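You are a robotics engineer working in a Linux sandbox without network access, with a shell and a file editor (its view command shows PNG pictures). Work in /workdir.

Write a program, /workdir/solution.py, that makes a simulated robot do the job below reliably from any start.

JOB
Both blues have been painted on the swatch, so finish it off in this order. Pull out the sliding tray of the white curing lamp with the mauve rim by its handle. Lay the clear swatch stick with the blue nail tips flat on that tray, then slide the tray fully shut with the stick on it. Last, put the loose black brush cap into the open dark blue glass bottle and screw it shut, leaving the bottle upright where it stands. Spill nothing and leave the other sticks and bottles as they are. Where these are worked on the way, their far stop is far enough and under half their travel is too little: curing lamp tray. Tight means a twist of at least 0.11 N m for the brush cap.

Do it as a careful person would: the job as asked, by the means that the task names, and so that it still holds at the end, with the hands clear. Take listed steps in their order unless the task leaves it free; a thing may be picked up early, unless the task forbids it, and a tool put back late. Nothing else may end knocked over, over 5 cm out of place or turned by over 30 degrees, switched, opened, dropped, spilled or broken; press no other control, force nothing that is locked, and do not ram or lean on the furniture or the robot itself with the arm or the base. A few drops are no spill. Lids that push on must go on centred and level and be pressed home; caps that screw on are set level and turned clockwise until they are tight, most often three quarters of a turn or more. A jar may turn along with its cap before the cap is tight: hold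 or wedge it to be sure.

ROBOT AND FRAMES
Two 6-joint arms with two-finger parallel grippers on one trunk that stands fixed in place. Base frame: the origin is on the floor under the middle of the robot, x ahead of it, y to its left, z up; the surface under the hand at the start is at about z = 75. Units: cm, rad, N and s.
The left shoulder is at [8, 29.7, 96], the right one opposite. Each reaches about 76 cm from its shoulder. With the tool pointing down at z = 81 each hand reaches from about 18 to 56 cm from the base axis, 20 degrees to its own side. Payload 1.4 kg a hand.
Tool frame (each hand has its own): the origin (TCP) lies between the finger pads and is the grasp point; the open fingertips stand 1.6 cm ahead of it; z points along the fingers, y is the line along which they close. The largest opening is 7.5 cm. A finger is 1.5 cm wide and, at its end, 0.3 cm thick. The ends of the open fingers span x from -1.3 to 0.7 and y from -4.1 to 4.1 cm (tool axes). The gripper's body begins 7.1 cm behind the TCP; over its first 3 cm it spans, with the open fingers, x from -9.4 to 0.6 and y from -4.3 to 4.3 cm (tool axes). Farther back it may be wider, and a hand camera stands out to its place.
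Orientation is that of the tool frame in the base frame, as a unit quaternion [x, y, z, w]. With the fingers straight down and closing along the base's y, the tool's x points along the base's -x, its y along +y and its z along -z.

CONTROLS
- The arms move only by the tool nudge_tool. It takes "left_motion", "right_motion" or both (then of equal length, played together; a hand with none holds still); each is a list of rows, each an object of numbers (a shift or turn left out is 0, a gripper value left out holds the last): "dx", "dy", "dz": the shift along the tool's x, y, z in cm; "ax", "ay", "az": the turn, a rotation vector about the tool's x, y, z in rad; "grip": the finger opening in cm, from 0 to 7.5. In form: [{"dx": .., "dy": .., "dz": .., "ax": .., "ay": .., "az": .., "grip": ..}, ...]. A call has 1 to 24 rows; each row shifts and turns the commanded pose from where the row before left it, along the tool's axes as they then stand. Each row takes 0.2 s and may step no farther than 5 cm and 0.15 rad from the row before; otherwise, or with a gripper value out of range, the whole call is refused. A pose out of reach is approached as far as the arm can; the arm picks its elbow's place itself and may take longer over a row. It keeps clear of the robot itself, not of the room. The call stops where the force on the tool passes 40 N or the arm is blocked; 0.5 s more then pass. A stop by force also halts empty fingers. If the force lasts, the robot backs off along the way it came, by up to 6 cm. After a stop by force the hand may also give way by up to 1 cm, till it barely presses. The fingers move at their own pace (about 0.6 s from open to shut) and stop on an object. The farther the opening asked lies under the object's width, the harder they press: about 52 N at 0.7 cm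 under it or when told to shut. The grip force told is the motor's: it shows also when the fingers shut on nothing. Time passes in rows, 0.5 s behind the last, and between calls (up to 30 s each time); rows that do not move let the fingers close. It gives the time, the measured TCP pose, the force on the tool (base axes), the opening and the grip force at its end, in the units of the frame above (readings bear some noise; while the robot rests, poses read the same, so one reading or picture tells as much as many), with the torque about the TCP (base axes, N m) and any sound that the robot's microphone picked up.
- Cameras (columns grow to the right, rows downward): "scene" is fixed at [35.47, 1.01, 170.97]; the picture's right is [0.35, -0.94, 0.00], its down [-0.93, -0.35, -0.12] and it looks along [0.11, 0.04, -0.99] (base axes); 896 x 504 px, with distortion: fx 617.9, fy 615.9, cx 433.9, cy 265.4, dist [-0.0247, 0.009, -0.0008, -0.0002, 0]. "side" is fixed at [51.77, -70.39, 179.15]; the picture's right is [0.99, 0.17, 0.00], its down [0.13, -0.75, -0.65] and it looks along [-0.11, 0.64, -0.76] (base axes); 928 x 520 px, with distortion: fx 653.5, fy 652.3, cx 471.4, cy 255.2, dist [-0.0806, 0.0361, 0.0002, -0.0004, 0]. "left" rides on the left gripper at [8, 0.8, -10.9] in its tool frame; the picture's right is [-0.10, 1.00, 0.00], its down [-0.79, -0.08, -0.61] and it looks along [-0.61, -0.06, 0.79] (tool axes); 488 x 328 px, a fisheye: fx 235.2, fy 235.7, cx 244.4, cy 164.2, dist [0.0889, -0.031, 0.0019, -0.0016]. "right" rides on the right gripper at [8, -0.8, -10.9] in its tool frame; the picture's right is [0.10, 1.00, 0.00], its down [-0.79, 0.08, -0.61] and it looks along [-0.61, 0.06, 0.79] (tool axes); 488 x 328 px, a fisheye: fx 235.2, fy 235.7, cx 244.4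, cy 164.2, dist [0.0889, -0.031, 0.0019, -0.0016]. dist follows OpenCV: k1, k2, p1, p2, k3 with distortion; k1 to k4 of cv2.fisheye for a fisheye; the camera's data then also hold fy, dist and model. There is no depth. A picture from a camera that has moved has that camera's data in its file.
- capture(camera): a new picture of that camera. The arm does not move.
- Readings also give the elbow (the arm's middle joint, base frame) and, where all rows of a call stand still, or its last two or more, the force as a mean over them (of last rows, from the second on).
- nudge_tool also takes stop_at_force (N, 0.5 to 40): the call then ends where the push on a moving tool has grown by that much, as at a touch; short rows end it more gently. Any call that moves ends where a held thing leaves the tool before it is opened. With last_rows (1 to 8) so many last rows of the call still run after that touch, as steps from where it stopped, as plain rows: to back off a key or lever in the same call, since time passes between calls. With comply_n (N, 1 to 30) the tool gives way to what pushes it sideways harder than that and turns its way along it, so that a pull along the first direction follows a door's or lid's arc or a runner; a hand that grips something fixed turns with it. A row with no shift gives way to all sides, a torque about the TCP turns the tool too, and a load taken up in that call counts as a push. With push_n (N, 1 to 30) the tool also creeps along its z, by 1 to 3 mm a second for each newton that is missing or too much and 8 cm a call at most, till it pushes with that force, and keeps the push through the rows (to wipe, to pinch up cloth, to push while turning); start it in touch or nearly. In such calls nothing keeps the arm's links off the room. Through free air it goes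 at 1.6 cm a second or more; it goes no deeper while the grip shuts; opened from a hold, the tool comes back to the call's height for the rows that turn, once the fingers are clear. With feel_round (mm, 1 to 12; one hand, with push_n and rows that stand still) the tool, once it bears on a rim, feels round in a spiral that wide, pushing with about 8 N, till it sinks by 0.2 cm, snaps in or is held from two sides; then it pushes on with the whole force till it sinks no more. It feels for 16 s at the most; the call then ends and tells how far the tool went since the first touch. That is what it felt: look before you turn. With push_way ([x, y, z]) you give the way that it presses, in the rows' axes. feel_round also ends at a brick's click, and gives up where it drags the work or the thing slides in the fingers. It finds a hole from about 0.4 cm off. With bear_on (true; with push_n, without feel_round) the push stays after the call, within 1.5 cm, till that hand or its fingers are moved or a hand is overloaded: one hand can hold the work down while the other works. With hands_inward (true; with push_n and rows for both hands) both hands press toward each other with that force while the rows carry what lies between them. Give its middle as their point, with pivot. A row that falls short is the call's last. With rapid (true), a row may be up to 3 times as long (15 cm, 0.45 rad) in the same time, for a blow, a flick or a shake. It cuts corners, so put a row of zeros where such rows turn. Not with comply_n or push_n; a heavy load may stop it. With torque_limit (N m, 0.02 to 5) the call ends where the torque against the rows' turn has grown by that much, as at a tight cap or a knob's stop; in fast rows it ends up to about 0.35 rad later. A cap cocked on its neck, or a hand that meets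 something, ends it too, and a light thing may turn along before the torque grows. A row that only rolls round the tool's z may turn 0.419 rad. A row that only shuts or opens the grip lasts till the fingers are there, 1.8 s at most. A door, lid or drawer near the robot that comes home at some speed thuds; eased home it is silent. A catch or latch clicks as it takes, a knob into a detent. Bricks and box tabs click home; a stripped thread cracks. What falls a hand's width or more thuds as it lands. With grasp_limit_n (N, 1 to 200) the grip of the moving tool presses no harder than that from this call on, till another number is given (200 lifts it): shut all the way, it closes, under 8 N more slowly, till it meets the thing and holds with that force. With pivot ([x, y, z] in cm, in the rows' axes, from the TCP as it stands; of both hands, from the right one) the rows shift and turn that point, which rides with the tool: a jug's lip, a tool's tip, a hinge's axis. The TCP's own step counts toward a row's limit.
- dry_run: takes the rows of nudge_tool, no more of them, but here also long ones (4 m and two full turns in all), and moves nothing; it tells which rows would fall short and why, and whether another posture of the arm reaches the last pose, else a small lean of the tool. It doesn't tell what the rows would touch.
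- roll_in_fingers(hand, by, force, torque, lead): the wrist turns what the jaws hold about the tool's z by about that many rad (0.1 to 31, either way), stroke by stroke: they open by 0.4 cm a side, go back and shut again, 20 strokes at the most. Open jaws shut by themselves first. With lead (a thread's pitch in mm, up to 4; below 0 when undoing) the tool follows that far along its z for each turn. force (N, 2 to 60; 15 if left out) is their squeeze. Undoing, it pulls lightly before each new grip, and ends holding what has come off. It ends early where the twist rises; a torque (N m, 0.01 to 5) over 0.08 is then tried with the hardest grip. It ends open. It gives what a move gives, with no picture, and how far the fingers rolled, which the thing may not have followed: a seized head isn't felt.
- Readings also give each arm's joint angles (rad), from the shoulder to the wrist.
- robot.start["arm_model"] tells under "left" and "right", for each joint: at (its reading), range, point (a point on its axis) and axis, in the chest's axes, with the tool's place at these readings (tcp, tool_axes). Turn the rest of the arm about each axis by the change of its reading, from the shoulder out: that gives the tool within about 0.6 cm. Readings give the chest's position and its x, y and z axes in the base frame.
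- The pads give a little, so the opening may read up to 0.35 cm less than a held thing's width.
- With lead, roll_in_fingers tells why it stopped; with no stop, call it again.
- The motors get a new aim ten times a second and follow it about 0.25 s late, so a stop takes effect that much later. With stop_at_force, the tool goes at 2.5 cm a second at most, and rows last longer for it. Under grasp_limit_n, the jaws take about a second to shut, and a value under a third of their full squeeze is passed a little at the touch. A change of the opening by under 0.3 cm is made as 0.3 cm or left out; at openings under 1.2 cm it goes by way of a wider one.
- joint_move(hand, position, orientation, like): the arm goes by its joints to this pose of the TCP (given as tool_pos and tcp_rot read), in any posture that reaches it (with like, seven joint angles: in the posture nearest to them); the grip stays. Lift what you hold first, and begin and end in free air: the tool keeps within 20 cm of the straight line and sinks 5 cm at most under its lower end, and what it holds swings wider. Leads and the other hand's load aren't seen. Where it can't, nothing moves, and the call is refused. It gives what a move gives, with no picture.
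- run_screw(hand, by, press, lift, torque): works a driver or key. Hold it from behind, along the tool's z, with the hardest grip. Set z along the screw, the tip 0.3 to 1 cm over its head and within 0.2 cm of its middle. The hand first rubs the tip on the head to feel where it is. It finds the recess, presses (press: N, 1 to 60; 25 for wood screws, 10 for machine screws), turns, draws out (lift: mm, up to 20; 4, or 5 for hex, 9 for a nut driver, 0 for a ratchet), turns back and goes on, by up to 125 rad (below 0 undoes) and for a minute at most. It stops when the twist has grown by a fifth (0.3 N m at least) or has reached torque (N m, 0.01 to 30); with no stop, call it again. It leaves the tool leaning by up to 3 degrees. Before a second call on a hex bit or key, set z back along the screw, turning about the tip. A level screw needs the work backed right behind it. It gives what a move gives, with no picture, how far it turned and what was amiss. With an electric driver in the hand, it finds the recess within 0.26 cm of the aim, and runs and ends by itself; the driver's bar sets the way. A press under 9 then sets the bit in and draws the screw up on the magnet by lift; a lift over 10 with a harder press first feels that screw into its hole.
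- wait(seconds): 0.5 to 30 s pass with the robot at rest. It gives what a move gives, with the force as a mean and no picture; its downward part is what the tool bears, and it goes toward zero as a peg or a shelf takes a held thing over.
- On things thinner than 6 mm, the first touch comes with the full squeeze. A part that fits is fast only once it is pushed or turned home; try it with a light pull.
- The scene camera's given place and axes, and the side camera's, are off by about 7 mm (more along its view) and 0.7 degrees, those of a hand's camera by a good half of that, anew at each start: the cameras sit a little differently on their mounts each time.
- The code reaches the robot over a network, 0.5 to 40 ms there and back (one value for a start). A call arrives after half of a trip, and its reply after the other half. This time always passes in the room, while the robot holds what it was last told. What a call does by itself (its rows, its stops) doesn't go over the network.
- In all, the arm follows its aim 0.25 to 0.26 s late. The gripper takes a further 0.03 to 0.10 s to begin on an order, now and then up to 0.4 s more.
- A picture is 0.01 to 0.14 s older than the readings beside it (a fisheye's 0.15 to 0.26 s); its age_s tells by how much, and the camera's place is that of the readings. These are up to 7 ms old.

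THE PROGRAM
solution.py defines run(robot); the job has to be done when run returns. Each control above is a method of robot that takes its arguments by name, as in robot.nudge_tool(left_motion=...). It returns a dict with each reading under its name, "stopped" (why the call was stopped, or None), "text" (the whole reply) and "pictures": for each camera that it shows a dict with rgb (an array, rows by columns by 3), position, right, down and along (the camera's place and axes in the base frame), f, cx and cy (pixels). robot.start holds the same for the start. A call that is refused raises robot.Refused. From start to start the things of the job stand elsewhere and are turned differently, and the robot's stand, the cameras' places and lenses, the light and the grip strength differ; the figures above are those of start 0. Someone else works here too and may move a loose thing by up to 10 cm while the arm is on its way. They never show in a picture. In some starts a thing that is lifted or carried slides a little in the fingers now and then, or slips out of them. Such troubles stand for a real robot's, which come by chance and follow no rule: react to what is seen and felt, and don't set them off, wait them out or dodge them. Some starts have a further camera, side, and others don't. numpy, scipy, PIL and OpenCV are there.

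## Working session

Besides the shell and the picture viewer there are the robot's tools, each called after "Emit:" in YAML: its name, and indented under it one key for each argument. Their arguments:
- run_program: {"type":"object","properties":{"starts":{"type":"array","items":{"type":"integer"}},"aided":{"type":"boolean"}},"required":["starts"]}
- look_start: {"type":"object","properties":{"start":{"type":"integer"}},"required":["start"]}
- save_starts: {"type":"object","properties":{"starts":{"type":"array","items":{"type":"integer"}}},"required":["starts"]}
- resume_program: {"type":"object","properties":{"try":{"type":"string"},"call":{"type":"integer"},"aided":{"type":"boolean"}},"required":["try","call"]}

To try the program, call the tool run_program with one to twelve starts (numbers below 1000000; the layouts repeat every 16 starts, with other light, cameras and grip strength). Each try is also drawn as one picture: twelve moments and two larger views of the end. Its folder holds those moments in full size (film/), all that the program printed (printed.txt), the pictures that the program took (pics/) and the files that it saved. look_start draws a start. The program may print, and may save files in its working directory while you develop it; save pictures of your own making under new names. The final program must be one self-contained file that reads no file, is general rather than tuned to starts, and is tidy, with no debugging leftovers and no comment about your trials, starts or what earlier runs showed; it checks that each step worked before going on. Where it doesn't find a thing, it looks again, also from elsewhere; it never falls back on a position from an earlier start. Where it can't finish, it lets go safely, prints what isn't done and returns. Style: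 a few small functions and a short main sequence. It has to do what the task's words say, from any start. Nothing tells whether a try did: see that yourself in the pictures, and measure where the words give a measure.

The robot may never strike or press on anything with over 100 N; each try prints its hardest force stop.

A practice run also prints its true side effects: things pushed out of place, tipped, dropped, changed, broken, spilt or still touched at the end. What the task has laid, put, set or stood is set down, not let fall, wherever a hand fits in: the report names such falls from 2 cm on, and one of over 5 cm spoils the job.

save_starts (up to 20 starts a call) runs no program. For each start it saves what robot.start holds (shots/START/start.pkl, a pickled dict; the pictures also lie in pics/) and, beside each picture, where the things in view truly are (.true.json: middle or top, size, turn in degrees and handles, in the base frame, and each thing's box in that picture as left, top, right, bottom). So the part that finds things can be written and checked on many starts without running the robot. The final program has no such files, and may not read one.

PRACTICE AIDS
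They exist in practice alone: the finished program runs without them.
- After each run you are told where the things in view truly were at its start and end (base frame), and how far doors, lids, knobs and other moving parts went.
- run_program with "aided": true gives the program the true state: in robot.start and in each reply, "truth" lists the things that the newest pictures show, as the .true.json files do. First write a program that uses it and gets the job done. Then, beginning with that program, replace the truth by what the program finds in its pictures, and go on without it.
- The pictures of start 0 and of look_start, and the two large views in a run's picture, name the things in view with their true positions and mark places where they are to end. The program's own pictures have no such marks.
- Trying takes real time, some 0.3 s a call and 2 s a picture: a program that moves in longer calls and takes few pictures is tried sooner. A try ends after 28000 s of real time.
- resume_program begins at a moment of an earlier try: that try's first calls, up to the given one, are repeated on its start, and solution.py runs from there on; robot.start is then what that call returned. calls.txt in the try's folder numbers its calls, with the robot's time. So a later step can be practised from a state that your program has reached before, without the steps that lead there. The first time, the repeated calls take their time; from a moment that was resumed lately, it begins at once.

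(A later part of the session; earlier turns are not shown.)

```bash
cd /workdir && ls && wc -l dev/*.py && cat dev/core.py
```

```text
__pycache__
b.sh
dev
geo.py
n.sh
ov.py
pics
plot.py
recal.py
runs
shots
showlog.py
solution.py
start0
truth.py
    72 dev/bench.py
    26 dev/cache.py
   108 dev/calib.py
   388 dev/core.py
    41 dev/debug.py
    30 dev/e1.py
    21 dev/e10.py
    28 dev/e11.py
    32 dev/e12.py
    17 dev/e13.py
    18 dev/e2.py
    24 dev/e3.py
    25 dev/e4.py
    56 dev/e5.py
    22 dev/e6.py
     6 dev/e7.py
    18 dev/e8.py
    26 dev/e9.py
    42 dev/fit.py
    40 dev/fit2.py
    37 dev/gauge.py
    14 dev/ins.py
   214 dev/job1.py
   102 dev/job2.py
    19 dev/joints.py
    14 dev/jq.py
    10 dev/layouts.py
    82 dev/lib0.py
    25 dev/mc_stick.py
    39 dev/neck.py
    11 dev/neck2.py
     9 dev/off.py
    46 dev/pnp.py
     8 dev/pullforce.py
    55 dev/reg.py
   126 dev/see.py
    16 dev/stiff.py
    21 dev/stiff2.py
    26 dev/survey_run.py
    31 dev/terms.py
    12 dev/tfind.py
    10 dev/tfind2.py
    10 dev/tips.py
    38 dev/tline.py
    34 dev/tline2.py
     9 dev/tline3.py
    18 dev/troll.py
    14 dev/tsee.py
    29 dev/views.py
    13 dev/win.py
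  2132 total
"""Cure a swatch stick in the lamp's tray, then screw the brush cap onto its bottle."""
from collections import namedtuple
from contextlib import contextmanager
from itertools import product

import cv2
import numpy as np
from scipy.optimize import least_squares
from scipy.spatial.transform import Rotation

TABLE = 75.0
ABOVE_ALL = 86.5        # nothing on the table stands this high
UP = np.array([0.0, 0.0, 1.0])
TIP = np.array([0.4, 0.0, 1.6])     # the fingers' end, in the tool frame


class Failed(Exception):
    """A step can't be finished."""


# ---------------------------------------------------------------- geometry

def turn(vector):
    return Rotation.from_rotvec(vector).as_matrix()


def turn_of(matrix):
    return Rotation.from_matrix(matrix).as_rotvec()


def frame(place, axes=np.eye(3)):
    pose = np.eye(4)
    pose[:3, :3], pose[:3, 3] = axes, place
    return pose


def apply(pose, points):
    return np.asarray(points, float) @ pose[:3, :3].T + pose[:3, 3]


def shifted(pose, shift):
    return frame(pose[:3, 3] + shift, pose[:3, :3])


def heading(yaw):
    return np.array([np.cos(np.radians(yaw)), np.sin(np.radians(yaw)), 0.0])


def tool_pose(place, yaw=0.0, pitch=0.0, point=(0, 0, 0)):
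    """The tool with its `point` at `place`, the fingers leaning from straight down toward `yaw` by `pitch` degrees."""
    axes = turn([0, 0, np.radians(yaw)]) @ turn([0, -np.radians(pitch), 0]) @ np.diag([-1.0, 1.0, -1.0])
    return frame(np.asarray(place, float) - axes @ point, axes)


def hull(opening):
    """Points all over a hand and its camera, in the tool frame."""
    end, root = opening / 2 + 0.3, opening / 2 + 2.5
    edges = [((0.4, end, 1.6), (0.3, root, -5)), ((-0.7, end, 1.6), (-8.7, root, -5)), ((0.3, root, -5), (0.6, 4.3, -10)),
             ((-9.4, 4.3, -7), (-9.4, 4.3, -12)), ((0.6, 1, -12), (12, 2.5, -9.5)), ((12, 2.5, -9.5), (12, 2.5, -14))]
    return np.vstack([np.linspace(*edge, 12) * [1, side, 1] for edge in edges for side in (-1, 0, 1)])


def raised(pose):
    """A pose of the tool, lifted until the hand clears everything on the table."""
    return shifted(pose, UP * max(0.0, ABOVE_ALL - apply(pose, hull(7.5))[:, 2].min()))


def gap(a, b):
    """The shift and the turn, in base axes, that lead from pose a to pose b."""
    return b[:3, 3] - a[:3, 3], turn_of(b[:3, :3] @ a[:3, :3].T)


def route(poses, step=2.5):
    return [pose for a, b in zip(poses, poses[1:]) for pose in line(a, b, step)]


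def line(a, b, step=2.5):
    shift, spin = gap(a, b)
    count = int(max(np.linalg.norm(shift) / step, np.linalg.norm(spin) / 0.12)) + 1
    return [frame(a[:3, 3] + shift * t, turn(spin * t) @ a[:3, :3]) for t in np.arange(1, count + 1) / count]


# ---------------------------------------------------------------- cameras

class Picture:
    """A picture with its lens. `pose` is the best known place of the camera."""

    def __init__(self, data):
        self.rgb = data["rgb"]
        self.pose = self.told = frame(data["position"], np.array([data["right"], data["down"], data["along"]]).T)
        self.focal = np.array([data["f"], data.get("fy", data["f"])])
        self.middle = np.array([data["cx"], data["cy"]])
        self.fisheye = data.get("model") == "fisheye"
        self.dist = np.array(data.get("dist", [0.0] * 5), float)
        self.clear = np.ones(self.rgb.shape[:2], np.float32)

    def bend(self, angle):
        return angle * np.polyval([*self.dist[3::-1], 1.0], angle ** 2)

    def project(self, points):
        x, y, z = np.moveaxis((np.asarray(points) - self.pose[:3, 3]) @ self.pose[:3, :3], -1, 0)
        if self.fisheye:
            radius = np.hypot(x, y) + 1e-9
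            scale = self.bend(np.minimum(np.arctan2(radius, z), 1.4)) / radius
            return np.stack([x * scale, y * scale], -1) * self.focal + self.middle
        k1, k2, p1, p2, k3 = self.dist
        x, y = (np.clip(v / np.maximum(z, 1e-3), -1.2, 1.2) for v in (x, y))
        square = x * x + y * y
        scale = 1 + square * (k1 + square * (k2 + square * k3)) + 2 * (p1 * y + p2 * x)
        return np.stack([x * scale + p2 * square, y * scale + p1 * square], -1) * self.focal + self.middle

    def rays(self, pixels):
        """Where pixels of a hand camera look, in the camera's axes."""
        flat = (pixels - self.middle) / self.focal
        radius = np.linalg.norm(flat, axis=-1, keepdims=True) + 1e-9
        angles = np.linspace(0, 1.4, 500)
        angle = np.interp(radius, self.bend(angles), angles)
        return np.concatenate([flat / radius * np.sin(angle), np.cos(angle)], -1)

    def hit(self, rays, height):
        ways = rays @ self.pose[:3, :3].T
        return self.pose[:3, 3] + ways * (height - self.pose[2, 3]) / np.minimum(ways[..., 2:], -0.02)

    def sample(self, image, points):
        """The values of an image of this camera at a 2-d array of points in the room; 0 outside it."""
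        return cv2.remap(image, self.project(points).astype(np.float32), None, cv2.INTER_LINEAR)


# ---------------------------------------------------------------- arms

class Arm:
    """One arm. Its poses are true poses: the readings, corrected by what the calibration found."""

    JOINTS = [0, 1, 3, 4, 5, 6]
    FRICTION = np.radians([0.2, 0.8, 0.48, 0.35, 0.38, 0.3])    # how far each joint trails its command
    PLAY = np.radians([0.12, 0.09, 0.08, 0, 0, 0.04])           # how far each link trails its motor
    STIFFNESS = np.array([80, 80, 80, 10, 10, 10]) * 100.0      # N cm for each rad that a joint's command leads
    SAG = np.array([0, 1.4, 0.0, 9.5, 3.0, 0]) * 1e-4           # rad for each cm of the hand's lever
    RUN_UP = np.radians([1.5, -3, -2, 3, 1.5, 1.5])             # from a pose to one a little above it
    SPREAD = np.r_[0.005, 0.009, 0.006, [0.06] * 3, 0.2, 0.35, 0.12, 0.35, 0.35, 0.6, [0.006] * 3]    # of the errors in assume()

    def __init__(self, robot, side):
        self.robot, self.side, self.reply, self.pair = robot, side, robot.start, [self]
        model = robot.start["arm_model"][side]
        chest = frame(robot.start["chest position"], np.array(robot.start["chest axes"]).T)
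        self.zero, limits, points, axes = (np.array(model[key])[self.JOINTS] for key in ("at", "range", "point", "axis"))
        self.low, self.high = limits[:, 0] + [0.06, 0.06, 0.37, 0.06, 0.06, 0.06], limits[:, 1] - 0.06
        self.points, self.axes = apply(chest, points), axes @ chest[:3, :3].T
        self.axes /= np.linalg.norm(self.axes, axis=1, keepdims=True)
        self.tool = chest @ frame(model["tcp"], turn(turn_of(np.array(model["tool_axes"]).T)))
        picture = Picture(robot.start["pictures"][side])
        self.mount, self.clear = np.linalg.inv(self.told_pose()) @ picture.told, picture.clear
        self.assume(np.zeros(15))
        self.way = np.zeros(6)          # the way that each joint last went, from -1 to 1
        self.reset()

    def reset(self):
        """Note that the command is the measured pose."""
        self.aim = self.command = self.angles()
        self.lead = 0.0

    def assume(self, errors):
        """Take on joint offsets, the tool's miss in the first posture, and the camera's shift and turn on its mount."""
        self.offsets, miss, shift, spin = np.split(errors, [6, 9, 12])
        self.shift = miss + self.tool[:3, 3] - self.chain(self.zero + self.slack(self.zero))[0][:3, 3]
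        self.camera = self.mount @ frame(shift, turn(spin))

    def read(self, name):
        return np.array(self.reply[f"{self.side}_{name}"], float)

    def angles(self):
        """The joint angles, refined by the tool's pose, which is told more finely."""
        angles = self.read("joint angles")[self.JOINTS]
        for _ in range(2):
            angles = angles + self.step(angles, self.told_pose(), 30)[0]
        return angles

    def told_pose(self):
        return frame(self.read("tool_pos"), Rotation.from_quat(self.read("tcp_rot")).as_matrix())

    def chain(self, angles):
        """The tool's pose by the arm's model, and a point on each joint's axis with that axis."""
        pose, points, axes = np.eye(4), np.zeros((6, 3)), np.zeros((6, 3))
        for i, spin in enumerate(turn(self.axes * (angles - self.zero)[:, None])):
            points[i], axes[i] = apply(pose, self.points[i]), pose[:3, :3] @ self.axes[i]
            pose = pose @ frame(self.points[i] - spin @ self.points[i], spin)
        return pose @ self.tool, points, axes

    def slack(self, angles):
        pose, points, axes = self.chain(angles)
        lever = apply(pose, [-4, 0, -10]) - points
        return self.offsets + self.SAG * (lever[:, 0] * axes[:, 1] - lever[:, 1] * axes[:, 0])

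    def true_pose(self, angles, way=0.0):
        return shifted(self.chain(angles + self.slack(angles) - self.PLAY * way)[0], self.shift)

    def pose(self):
        return self.true_pose(self.angles(), self.way)

    def step(self, angles, pose, damping):
        """A change of the model's joint angles toward a pose, and how far that pose is."""
        now, points, axes = self.chain(angles)
        weight = np.array([1, 1, 1, 20, 20, 20.0])
        miss = np.concatenate(gap(now, pose)) * weight
        slope = np.hstack([np.cross(axes, now[:3, 3] - points), axes]) * weight
        return np.linalg.solve(slope @ slope.T + damping * np.eye(6), slope @ miss), np.linalg.norm(miss)

    def solve(self, pose, near):
        """The joint angles next to `near` that give a pose, or None."""
        angles = np.array(near)
        for _ in range(25):
            step, miss = self.step(angles + self.slack(angles), shifted(pose, -self.shift), 0.3)
            if miss < 0.01:
                return angles
            moved = np.clip(angles + step / max(1.0, np.abs(step).max() / 0.6), self.low, self.high)
            if np.abs(moved - angles).max() < 2e-5:
                break
            angles = moved
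        return None

    def posture(self, pose):
        """The joint angles that give a pose with the elbow up, or None."""
        toward = pose[:3, 3] - 22 * pose[:3, 2] - self.points[0]
        swing = np.arctan2(toward[1], toward[0])
        roll = (np.arctan2(pose[1, 1], pose[0, 1]) - np.pi / 2 - swing + np.pi) % (2 * np.pi) - np.pi
        return self.solve(pose, [swing * self.axes[0, 2], 0.7, 1.4, 0.8, 1.57, np.clip(roll * self.axes[5, 2], -1.9, 1.9)])

    def trace(self, poses, near):
        """The joint angles along a path, or None where the arm can't follow it."""
        path = []
        for pose in poses:
            angles = self.solve(pose, near)
            if angles is None or np.abs(angles - near).max() > 0.5:
                return None
            path.append(near := angles)
        return path

    def reaches(self, poses):
        """Whether the arm can go through poses with room to spare in every joint."""
        start = self.posture(poses[0])
        path = None if start is None else self.trace(route(poses), start)
        return bool(path) and np.all((path > self.low + 0.08) & (path < self.high - 0.08)) and np.min(path, axis=0)[2] > 0.65

    def rows(self, commands):
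        rows, last = [], self.chain(self.command)[0]
        for command in commands:
            for pose in line(last, self.chain(command)[0], 4.5):
                step = np.linalg.inv(last) @ pose
                rows.append(dict(zip(("dx", "dy", "dz", "ax", "ay", "az"), np.r_[step[:3, 3], turn_of(step[:3, :3])].tolist())))
                last = pose
        return rows

    def nudge(self, rows, **options):
        """Play rows. True if they were neither stopped nor cut short."""
        for first in range(0, len(rows), 24):
            reply = self.robot.nudge_tool(**{f"{self.side}_motion": rows[first:first + 24]}, **options)
            short = "out of reach" in reply["text"]
            for arm in self.pair:
                arm.reply = reply
                if reply["stopped"] or short and arm is self:
                    arm.reset()
            if reply["stopped"] or short:
                note('short' * short, reply['text'].split('out of reach')[-1][:120] * short)
                return False
        return True

    def bearing(self, angles, force):
        """The lead of each joint that has the tool push straight down with `force`, or as hard as the arm can."""
        pose, points, axes = self.chain(angles + self.slack(angles))
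        slope = np.cross(axes, pose[:3, 3] - points)
        lead = -slope[:, 2] / self.STIFFNESS
        return lead * min(force, 8.0 / np.linalg.norm(lead @ slope))

    def follow(self, path, force=0.0, **options):
        """Move through joint angles, bearing down with `force`, each command leading by its friction. True if nothing stopped it."""
        commands, command = [], self.command
        for angles in path:
            way, lead = np.clip(self.way + (angles - self.aim) / 0.003, -1, 1), self.bearing(angles, force)
            command = command + angles - self.aim + self.FRICTION * (way - self.way) + lead - self.lead
            commands.append(command)
            self.aim, self.way, self.lead = angles, way, lead
        rows, self.command = self.rows(commands), command
        return self.nudge(rows, **options)

    def move(self, pose, step=2.5, **options):
        """Go straight to a pose. True if nothing stopped it."""
        path = self.trace(line(self.true_pose(self.aim), pose, step), self.aim)
        if path is None:
            raise Failed(f"the {self.side} arm can't reach there")
        return self.follow(path, **options)

    def swing(self, angles):
        """Go to joint angles, all joints together."""
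        count = int(np.abs(angles - self.aim).max() / 0.07) + 1
        return self.follow(list(np.linspace(self.aim, angles, count + 1)[1:]))

    def above(self, pose):
        """A pose, raised over everything on the table and drawn in as far as the arm's reach asks."""
        inward = (self.points[0] - pose[:3, 3]) * [1, 1, 0]
        for share in (0, 0.04, 0.08, 0.12):
            if self.posture(high := shifted(raised(pose), share * inward)) is not None:
                return high
        raise Failed(f"the {self.side} arm can't reach there")

    def rise(self):
        self.move(self.above(self.true_pose(self.aim)))

    def travel(self, pose):
        """Go to a pose in free air, over everything on the table."""
        angles = self.posture(self.above(pose))
        self.rise()
        if not (self.swing(angles) and self.move(pose)):
            raise Failed(f"the {self.side} arm met something on its way")

    def park(self):
        self.travel(tool_pose([28, 42 * np.sign(self.points[0, 1]), 100]))

    def settle(self, pose):
        """Come down to a pose again and again, with all joints moving, making up each miss until the tool stands there."""
        angles = self.solve(pose, self.aim)
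        if angles is None:
            raise Failed(f"the {self.side} arm can't reach there")
        for _ in range(8):
            self.follow(angles + np.outer([1, 1, 1, 0.67, 0.33, 0, 0, 0], self.RUN_UP))
            miss = gap(self.pose(), pose)[0]
            note('   settle', miss * 10)
            if np.linalg.norm(miss * [1, 1, 0.3]) < 0.07:
                break
            self.aim = self.aim + 0.8 * (self.angles() - self.aim)
        self.aim = angles

    def lower(self, depth):
        """Go straight down in short strokes until something holds the tool back. Gives how far it got."""
        start, top = self.true_pose(self.aim), self.pose()[2, 3]
        for down in np.arange(0.5, depth, 0.5):
            self.move(shifted(start, -down * UP), 0.25)
            note('   lower', down, gap(start, self.pose())[0], self.read('force'))
            if self.pose()[2, 3] > top - down + 0.45:
                break
        return top - self.pose()[2, 3]

    def glide(self, pose, step=0.5, lag=0.9, load=None):
        """Go to a pose in short steps, making up each step's miss in the next. False if the tool is held back by `lag`.

        With `load`, the tool rests on something, and its height gives way until the upward force reads so much.
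        """
        for stop in line(self.true_pose(self.aim), pose, step):
            self.aim = self.aim + 0.7 * (self.angles() - self.aim)
            if load is not None:
                stop[2, 3] = self.true_pose(self.aim)[2, 3] - np.clip(0.12 * (load - self.read("force")[2]), -0.7, 0.7)
            moved = self.move(stop)
            note('   glide', gap(self.true_pose(self.aim), self.pose())[0] * 10, self.read('force'))
            if not moved or np.linalg.norm(gap(self.pose(), stop)[0]) > lag:
                return False
        return True

    def press(self, force):
        """Sink straight down until what lies under the hand pushes back with `force`."""
        self.nudge([{"dz": 0.0}] * 9, push_n=force, push_way=(-self.pose()[2, :3]).tolist())
        self.reset()

    def bear(self, force):
        """Lean on what lies under the fingers with `force`. True if it bears."""
        top = self.pose()[2, 3]
        for share in (0.2, 0.4, 0.7, 1):
            moved = self.follow([self.aim], share * force)
            note('   bear', gap(self.true_pose(self.aim), self.pose())[0], np.degrees(gap(self.true_pose(self.aim), self.pose())[1]), self.read('force'), self.read('wrist_torque'), gap(self.chain(self.command)[0], self.told_pose())[0])
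            if not moved or self.pose()[2, 3] < top - 2.5:
                return False
        return True

    def relax(self):
        """Take back all push."""
        rows = self.rows(np.linspace(self.command, self.angles(), 5)[1:])
        self.reset()
        self.way = np.zeros(6)
        self.nudge(rows)

    def grip(self, opening, force=200):
        self.nudge([{"grip": opening}], grasp_limit_n=force)
        return float(self.read("opening"))

    def look(self):
        self.reply = self.robot.wait(seconds=0.7)
        picture = Picture(self.robot.capture(camera=self.side)["pictures"][self.side])
        picture.arm, picture.angles, picture.way = self, self.angles(), self.way
        picture.pose, picture.clear = self.pose() @ self.camera, self.clear
        return picture
```

```bash
cd /workdir && cat dev/bench.py dev/job1.py
```

```text
# ---------------------------------------------------------------- the bench

Thing = namedtuple("Thing", "name shape swing least ends width grips", defaults=[None] * 3)
LAMP = Thing("lamp", HANDLE_SHAPE + RIM_SHAPE, 30, 0.72)
BOTTLE = Thing("bottle", BOTTLE_SHAPE, 0, 0.7)
STICK = Thing("swatch stick", STICK_SHAPE, 180, 0.6, (-6.3, 6.3), 1.2, (0, 2, -2, 4, -4))
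CAP = Thing("brush cap", CAP_SHAPE, 180, 0.68, (-1.85, 5.1), 1.85, (0,))
PULL, BED = 12.0, 1.2       # how far the tray is pulled out, and the height of its bed over the table


class Bench:
    """The two arms, the fixed camera, and the places of the lamp and the bottle, which the hands keep clear of."""

    def __init__(self, robot):
        self.robot = robot
        self.arms = self.right, self.left = Arm(robot, "right"), Arm(robot, "left")
        self.right.pair = self.left.pair = self.arms
        self.scene = self.lamp = self.home = self.bottle = None
        self.pulled = 0.0

    def park(self):
        for arm in self.arms:
            arm.park()

    def overview(self):
        self.park()
        picture = Picture(self.robot.capture(camera="scene")["pictures"]["scene"])
        picture.pose = self.scene.pose if self.scene else picture.told
        return picture

    def tour(self):
        pictures = []
        for arm in self.arms:
            for *place, yaw, pitch in SURVEY[arm.side]:
                arm.swing(arm.posture(tool_pose(place, yaw, pitch)))
                pictures.append(arm.look())
            arm.park()
        return pictures

    def survey(self):
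        self.scene, pictures = self.overview(), self.tour()
        if calibrate(self.arms, self.scene, pictures) < 0.5:
            raise Failed("the cameras' pictures don't fit together")
        self.lamp, self.bottle = (self.find(thing, [self.scene, *pictures]) for thing in (LAMP, BOTTLE))
        self.home = self.lamp.copy()

    def find(self, thing, pictures=()):
        """Where a thing is: from the pictures at hand, else from the fixed camera, else from a tour of the hands."""
        for look in (lambda: pictures, lambda: [self.overview()], self.tour):
            best = thing.least, None
            for picture, x, y in product(look(), (33, 60), (-18, 14)):
                if best[0] < 0.85:
                    best = max(best, locate(picture, thing.shape, [x, y, TABLE, 0], 17, thing.swing), key=lambda fit: fit[0])
            note('find', thing.name, best)
            if best[1] is not None:
                return best[1]
        raise Failed(f"the {thing.name} can't be found")

    def clear(self, points):
        """Whether points keep off the robot's base, the lamp with its tray and neighbours, and the bottle."""
        x, y, z = apply(np.linalg.inv(stand(self.lamp)), points).T
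        side, off = abs(y), np.hypot(*(points[:, :2] - self.bottle[:2]).T)
        base = (points[:, 0] < 18.7) & (z > 6) & (z < 17)
        lamp = (x > np.where(side < 11.5, 2.6, -1)) & (z < 10) & ((side > 7.5) | (z > 6))
        tray = (x > -self.pulled - 1.5) & (side < 8.3) & (z < BED)
        return not np.any(base | lamp | tray | (z < -0.1) | (off < 2.15) & (z < 4.2) | (off < 1.3) & (z < 5.8))

    def free(self, arm, poses, points):
        """Whether an arm can take points that ride on its tool through poses."""
        return all(self.clear(apply(pose, points)) for pose in poses[:1] + route(poses, 1.5)) and arm.reaches(poses)


# ---------------------------------------------------------------- taking up and laying down

def view(arm, target, height, back, yaw, pitch, aside=0):
    """The tool's pose that has its camera `height` over a target and `back` from it, with the hand turned `aside`."""
    pose = tool_pose([0, 0, 0], yaw + aside, pitch)
    return shifted(pose, target[:3] + height * UP - back * heading(yaw) - (pose @ arm.camera)[:3, 3])


def overlook(grasp):
    """A pose over a grasp that has the thing well in the hand camera's view."""
    return raised(grasp @ frame([0, 0, 0], turn([0, max(0.0, np.arcsin(-grasp[2, 0]) - 0.35), 0])))


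def grasps(bench, arm, thing, place, pitches, flips=(0, 180)):
    """The free ways to take a lying thing by its sides, with the fingertips on the ground."""
    for along, pitch, flip in product(thing.grips, pitches, flips):
        corner = TIP if pitch >= 0 else TIP - [1.1, 0, 0]
        pose = tool_pose(place[:3] + along * heading(place[3]), place[3] + flip, pitch, corner)
        pose = shifted(pose, -0.4 * np.sign(pitch) * heading(place[3] + flip))
        if bench.free(arm, [overlook(pose), shifted(pose, 2.5 * UP), pose], hull(thing.width + 1.6)):
            yield pose


def carries(bench, arm, thing, place, pitches, goals):
    """The free ways to carry a lying thing, low over the table, to one of the goals: each a list of the tool's poses."""
    for grasp in grasps(bench, arm, thing, place, pitches):
        hold = np.linalg.inv(stand(place)) @ grasp
        load = np.vstack([hull(thing.width + 1.6), apply(np.linalg.inv(hold), np.outer(np.linspace(*thing.ends, 9), [1, 0, 0]) + 0.2 * UP)])
        for goal in goals:
            end = stand(goal) @ hold
            lifts = [shifted(pose, (TABLE + 3 - ground) * UP) for pose, ground in ((grasp, place[2]), (end, goal[2]))]
            if bench.free(arm, [lifts[0], lifts[1], end, raised(end)], load):
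                yield [grasp, *lifts, end]


def approach(bench, arm, thing, plan):
    """Bring a hand over a thing, until it sees the thing where `plan` had it. Gives the plan's poses, or None."""
    place = bench.find(thing)
    for _ in range(5):
        poses = plan(place)
        if poses is None:
            return None
        arm.grip(7.5)
        arm.travel(overlook(poses[0]))
        score, seen = locate(arm.look(), thing.shape, place, 11)
        note('approach', thing.name, score, seen, place)
        if score < thing.least:
            place = bench.find(thing)
        elif np.linalg.norm(seen[:2] - place[:2]) > 1.0 or heading(seen[3]) @ heading(place[3]) < 0.99:
            place = seen
        elif (better := plan(place := seen)) and np.linalg.norm(gap(better[0], poses[0])[1]) < 0.15:
            return better
    raise Failed(f"the {thing.name} doesn't show the same place twice")


def holds(arm, thing):
    return abs(arm.read("opening") - thing.width + 0.1) < 0.35


def take(arm, thing, grasp):
    """Set the fingertips on the ground beside a thing and close them on it. True if they hold it."""
    arm.grip(thing.width + 1.6)
    arm.move(shifted(grasp, 2.5 * UP))
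    arm.glide(shifted(grasp, 0.5 * UP))
    arm.press(3)
    note('touch', apply(arm.pose(), TIP) - apply(grasp, TIP), arm.read('force'))
    arm.grip(0, 14)
    note('took', arm.read('opening'), arm.read('grasp_force'), apply(arm.pose(), TIP) - apply(grasp, TIP))
    return holds(arm, thing)


def let_go(arm, thing):
    arm.grip(thing.width + 1.6)
    arm.move(shifted(arm.true_pose(arm.aim), 3 * UP))
    arm.rise()
    arm.grip(7.5)


def carry(arm, thing, poses):
    """Take a thing at the first pose and lay it down at the last. True if it stayed in the hand."""
    grasp, *lifts, end = poses
    done = take(arm, thing, grasp) and all(arm.move(pose, 1.2) for pose in lifts) and holds(arm, thing)
    if done:
        arm.glide(shifted(end, 0.4 * UP))
        arm.press(1)
        note('laid', apply(arm.pose(), TIP) - apply(end, TIP), arm.read('force'))
    let_go(arm, thing)
    return done


def make_room(bench, arm, thing, goals):
    """Move a thing from where it can't be taken the right way to a free spot."""
    plan = lambda place: next(carries(bench, arm, thing, place, (20, 5, -10, -22, -33), goals), None)
    poses = approach(bench, arm, thing, plan)
    if poses is None:
        raise Failed(f"the hand can't get at the {thing.name}")
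    carry(arm, thing, poses)


# ---------------------------------------------------------------- the tray and the stick

def by_lamp(bench, x, y, z, yaw):
    """A place given in the lamp's frame, whose origin lies on the table under the shut tray's handle."""
    return np.r_[apply(stand(bench.lamp), [x, y, z]), bench.lamp[3] + yaw]


def sight(arm, name, shape, places, reach):
    """Look at a part of the lamp from in front, at each place where it may be. Gives its place."""
    for yaw, place in product((-15, 0, -30), places):
        arm.travel(view(arm, place, 20, 15, place[3] + yaw, 34))
        score, seen = locate(arm.look(), shape, place, reach, 10)
        note('sight', name, score, seen)
        if score > 0.63:
            return seen
    raise Failed(f"the {name} can't be found")


def measure_tray(bench):
    """Look where the lamp stands and how far its tray is out. Gives the handle's place."""
    bench.lamp = sight(bench.left, "lamp's rim", RIM_SHAPE, [bench.lamp, by_lamp(bench, -6, 0, 0, 0)], 4)
    handle = sight(bench.left, "tray's handle", HANDLE_SHAPE, [by_lamp(bench, -out, 0, 0, 0) for out in (bench.pulled, 6, 0, 12)], 3.5)
    bench.lamp[3] = handle[3]
    bench.pulled = (bench.lamp - handle)[:3] @ heading(handle[3])
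    note('pulled', bench.pulled)
    return handle


@contextmanager
def holding_lamp(bench):
    """Bear down on the lamp's top with the right hand, beside the buttons, so that the lamp stays where it is."""
    arm = bench.right
    poses = [tool_pose(by_lamp(bench, 5.2, -6.4, 9.2, 0)[:3], yaw, 69, TIP) for yaw in (62, 55, 48, 40)]
    pose = next((pose for pose in poses if arm.reaches([raised(pose), pose])), poses[-1])
    arm.grip(0, 10)
    arm.travel(shifted(pose, 2 * UP))
    arm.glide(pose)
    if not arm.bear(7):
        raise Failed("the lamp can't be held")
    note('hold', apply(arm.pose(), TIP), apply(arm.pose(), TIP) - apply(pose, TIP), arm.read('force'))
    yield
    note('held', apply(arm.pose(), TIP), arm.read('force'))
    bench.left.relax()
    arm.relax()
    arm.park()
    arm.grip(7.5)


def slide_tray(bench, handle, out):
    """Take the handle by its two ends and slide the tray until it is `out` cm out, or shut and pushed home."""
    arm, way = bench.left, bench.pulled - out
    depth, load, beyond = (1.0, 1, 0) if out else (0.7, 5, np.clip((bench.home - bench.lamp)[:3] @ heading(handle[3]), 1, 4))

    def at(x, z=0.0):
        return tool_pose(apply(stand(handle), [x + depth, 0, z + 0.5]), handle[3], 41, TIP)

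    arm.travel(at(-4.5, 1.5))
    arm.glide(at(-2.5), lag=2)
    arm.glide(at(0))
    note('handle', arm.grip(0, 40))
    if abs(arm.read("opening") - 6.5) < 0.25:
        with holding_lamp(bench):
            arm.glide(at(np.sign(way) * max(abs(way) - 1.2, 0)), 0.7, 2.5, load)
            lampstate(bench, 'most')
            arm.glide(at(way + beyond), 0.3, 1.5, load)
            lampstate(bench, 'all')
    arm.grip(7.5)
    arm.move(shifted(arm.pose(), -2.5 * heading(handle[3]) + UP))


def move_tray(bench, out, tolerance):
    """Slide the tray until it is seen to stand `out` cm out."""
    for _ in range(4):
        handle = measure_tray(bench)
        if abs(bench.pulled - out) < tolerance:
            return
        slide_tray(bench, handle, out)
        bench.pulled = out
    raise Failed("the tray doesn't slide all the way")


def stick_plan(bench, place):
    goals = [by_lamp(bench, 9.3 - bench.pulled, 0, BED, yaw + flip) for yaw in (-50, -40, -60, -30) for flip in (0, 180)]
    return next(carries(bench, bench.left, STICK, place, (35,), goals), None)


def shift_stick(bench):
    goals = [np.array([x, bench.lamp[1] + 14, TABLE, yaw + flip]) for x, yaw, flip in product((36, 32), (-70, -90), (0, 180))]
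    make_room(bench, bench.left, STICK, goals)


def open_tray(bench):
    """Pull the tray out, with the stick out of its way."""
    for _ in range(3):
        bench.pulled = PULL
        if bench.clear(apply(stand(bench.find(STICK)), slab(np.linspace(*STICK.ends, 9), (-1, 1), (0.2,))) ):
            break
        bench.pulled = 0.0
        shift_stick(bench)
    bench.pulled = 0.0
    move_tray(bench, PULL, 1.5)


def lay_stick(bench):
    for _ in range(6):
        poses = approach(bench, bench.left, STICK, lambda place: stick_plan(bench, place))
        if poses is None:
            shift_stick(bench)
        elif carry(bench.left, STICK, poses):
            score, place = locate(bench.left.look(), STICK.shape, by_lamp(bench, 9.3 - bench.pulled, 0, BED, 0), 6)
            note('on bed', score, apply(np.linalg.inv(stand(bench.lamp)), place[:3]) + [bench.pulled, 0, 0], place[3])
            return
    raise Failed("the stick doesn't get onto the tray")
```

```bash
cd /workdir && cat dev/job2.py dev/e13.py; cat dev/debug.py; cat b.sh n.sh
```

```text
# ---------------------------------------------------------------- the cap

NECK = 5.2                              # the height of the bottle's mouth
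BRUSH = np.array([-4.3, 0, 4.6])        # about where the brush ends, in the frame of the tool that holds the cap


def side_view(bench, neck, bearings):
    """Look at the brush over the bottle with the left hand, along the first bearing that shows both."""
    arm, other = bench.left, apply(bench.right.pose(), hull(2))
    for bearing, back, aside in product(bearings, (20, 22, 25), (-35, 0, 40)):
        pose = view(arm, neck, 16, back, bearing, 20, aside)
        if np.linalg.norm(apply(pose, hull(7.5))[:, None] - other, axis=-1).min() > 5 and bench.free(arm, [raised(pose), pose], hull(7.5)):
            arm.travel(pose)
            if seen := brush_offset(arm.look(), neck):
                note('side', bearing, back, aside, seen[1:])
                return seen
    raise Failed("the brush can't be seen over the bottle")


def find_brush(bench, neck, yaw):
    """Where the brush ends, and by how many degrees the cap leans toward `yaw`."""
    views = [side_view(bench, neck, bearings) for bearings in ((-120, -110, -100), (-40, -50, -60, -70))]
    sights, sideways, heights, leans = map(np.array, zip(*views))
    across = np.cross(UP, sights)
    offset = np.linalg.solve(across[:, :2], sideways)
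    height = np.mean(heights + sights[:, :2] @ offset * sights[:, 2])
    share = across @ heading(yaw)
    return neck + [*offset, height], np.degrees(np.arctan(share @ leans / (share @ share)))


def insert_brush(bench, yaw):
    """Turn the held cap upright, line its brush up with the bottle's mouth, and lower it. True if it went in."""
    arm, neck, brush, pitch = bench.right, bench.bottle[:3] + NECK * UP, BRUSH, -50.0

    def over(height):
        return tool_pose(neck + height * UP, yaw, pitch, brush)

    arm.travel(over(3))
    for turns in range(12):
        arm.settle(over(0.6 if turns else 2))
        if not holds(arm, CAP):
            return False
        end, lean = find_brush(bench, neck, yaw)
        miss = end - apply(arm.pose(), brush)
        note('miss', miss, 'offset', end - neck, 'lean', lean); tr('measured')
        brush, pitch = apply(np.linalg.inv(arm.pose()), end), pitch + lean * (abs(lean) > 3.5)
        if np.linalg.norm(miss[:2]) > 0.25 or abs(lean) > 3.5 or not turns:
            continue
        for aside in (0, 0.1, -0.1):
            arm.settle(shifted(over(0.6), aside * heading(70 * turns - 70)))
            depth = arm.lower(6)
            note('depth', depth, aside * heading(70 * turns - 70))
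            if depth > 4.2:
                bench.bottle[:2] = apply(arm.pose(), brush)[:2]
                return True
            arm.move(over(1))
    return False


def hold_bottle(bench, yaw):
    """Leave the cap on the bottle, and take the bottle by its sides with the same hand."""
    arm = bench.right
    arm.grip(5.2)
    arm.glide(tool_pose(bench.bottle[:3] + 2.9 * UP, yaw, -47, (-0.2, 0, 0.9)), 0.7)
    note('hold', arm.grip(0, 30)); tr('held', True)


def screw_cap(bench, yaw, force, limit):
    """Turn the cap with the left hand, stroke by stroke, until it twists both hands round. True if it got tight."""
    arm, held = bench.left, np.linalg.inv(bench.right.pose()) @ stand(bench.bottle)

    def at(turned, back=0.0):
        return tool_pose(apply(bench.right.pose() @ held, 7.2 * UP), turned, 60, (-0.2, 0, 0.3 + back))

    def wound():
        return np.degrees(gap(arm.true_pose(arm.aim), arm.pose())[1][2] - gap(start, bench.right.pose())[1][2])

    yaws = [turned for turned in range(yaw + 36, yaw - 37, -4) if bench.free(arm, [at(turned, 3)], hull(3.6))]
    note('yaws', yaws[0], yaws[-1], len(yaws))
    arm.grip(3.6)
    arm.travel(at(yaws[-1], 6))
    for stroke in range(10):
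        arm.move(at(yaws[-1], 3))
        arm.follow(arm.trace([at(turned, 3) for turned in yaws[::-1]], arm.aim))
        arm.glide(at(yaws[0]), 0.8)
        start, path = bench.right.pose(), arm.trace([at(turned) for turned in yaws], arm.aim)
        note('grip', arm.grip(0, force), gap(arm.true_pose(arm.aim), arm.pose())[0], gap(start, bench.right.pose())[0]); tr('gripped', True)
        W = []
        for angles in path:
            ok = arm.follow([angles], 2.0)
            W.append((wound(), np.degrees(gap(start, bench.right.pose())[1][2])))
            if not ok or W[-1][0] > limit:
                break
        note('wound', *['%.1f' % w[0] for w in W]); note('right', *['%.1f' % w[1] for w in W], arm.read('force'), gap(arm.true_pose(arm.aim), arm.pose())[0]); tr('turned', True)
        arm.relax()
        arm.grip(3.6)
        arm.move(arm.pose() @ frame([0, 0, -3]))
        if W[-1][0] > limit or not ok:
            return True
    return False

def tr(tag,look=False):
    if look: B.robot.capture(camera='right')
    c,b=truth('brush cap'),truth('blue polish bottle')
    note('TRUE',tag,'cap',c['centre'],c['foot_top_z'][1],c['tilt'],c['yaw'],'bottle',b['centre'],b['tilt'],b['yaw']); keep('true',(c,b))
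def run(robot):
    global B
    B=b=Bench(robot); b.survey(); r=b.right
    poses=approach(b,r,CAP,lambda place:next(([g] for g in grasps(b,r,CAP,place,(40,),(0,))),None))
    take(r,CAP,poses[0]); r.grip(0,30)
    ok=insert_brush(b,-75); tr('inserted',True)
    if not ok: return
    hold_bottle(b,-75)
    screw_cap(b,-75,20,12)
    b.left.move(b.left.pose()@frame([0,0,-4])); b.left.park()
    r.grip(5.5); r.move(r.pose()@frame([0,0,-4]))
    b.park(); robot.capture(camera='scene'); tr('end')


# ---- development only
import pickle as _pickle, time as _time, traceback as _tb
np.set_printoptions(precision=2, suppress=True, linewidth=170)
class _Spy:
    def __init__(s, robot):
        s._r = robot; s.start = robot.start; s.Refused = robot.Refused; s.log = [('start', {}, robot.start)]; s.out = open('notes.txt', 'w')
    def __getattr__(s, name):
        def call(**k):
            r = getattr(s._r, name)(**k); s.log.append((name, k, r))
            if r.get('stopped'): note('STOP', name, r['stopped'])
            for key in r:
                if 'sound' in key or 'heard' in key or 'short' in key: note(key, r[key])
            return r
        return call
_spy = None
def note(*a):
    if _spy: print(len(_spy.log) - 1, *a, file=_spy.out, flush=True)
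def keep(name, value):
    if _spy: _spy.log[-1][2].setdefault('kept', {})[name] = value
def truth(name, k=0):
    for n, _, r in _spy.log[::-1]:
        T = sorted([t for t in r.get('truth', []) if t['name'] == name], key=lambda t: t.get('centre', [0])[0])
        if T and (name != 'brush cap' or T[0]['centre'][0] < 52): return T[k]
def lampstate(b,t):
    r=b.robot.capture(camera='scene')
    if 'truth' in r:
        try: T=truth('curing lamp tray'); note('   LAMP',t,T['now'],T['handles'],T['axis'])
        except Exception: note('   LAMP unseen')
_run = run
_look = Arm.look
def _kept_look(self):
    p = _look(self); keep('pose', p.pose); keep('tool', self.pose()); keep('state', (self.angles(), self.way, None)); return p
Arm.look = _kept_look
def run(robot):
    global _spy
    _spy = _Spy(robot)
    try: _run(_spy)
    except Exception: _tb.print_exc()
    finally: _pickle.dump(_spy.log, open('log.pkl', 'wb'))
#!/bin/bash
cd /workdir; cat $(for p in "$@"; do echo dev/$p.py; done) dev/debug.py > solution.py; python3 -m py_compile solution.py
#!/bin/bash
# n.sh RUN [extra grep -v pattern]
grep -v "calib\|glide\|None)\| find \| brush (\|^ ${2:+\\|$2}" runs/$1/notes.txt | sed 's/np.float64//g; s/\([0-9]\.[0-9][0-9][0-9]\)[0-9]*/\1/g; s/  */ /g' | cut -c1-190
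```

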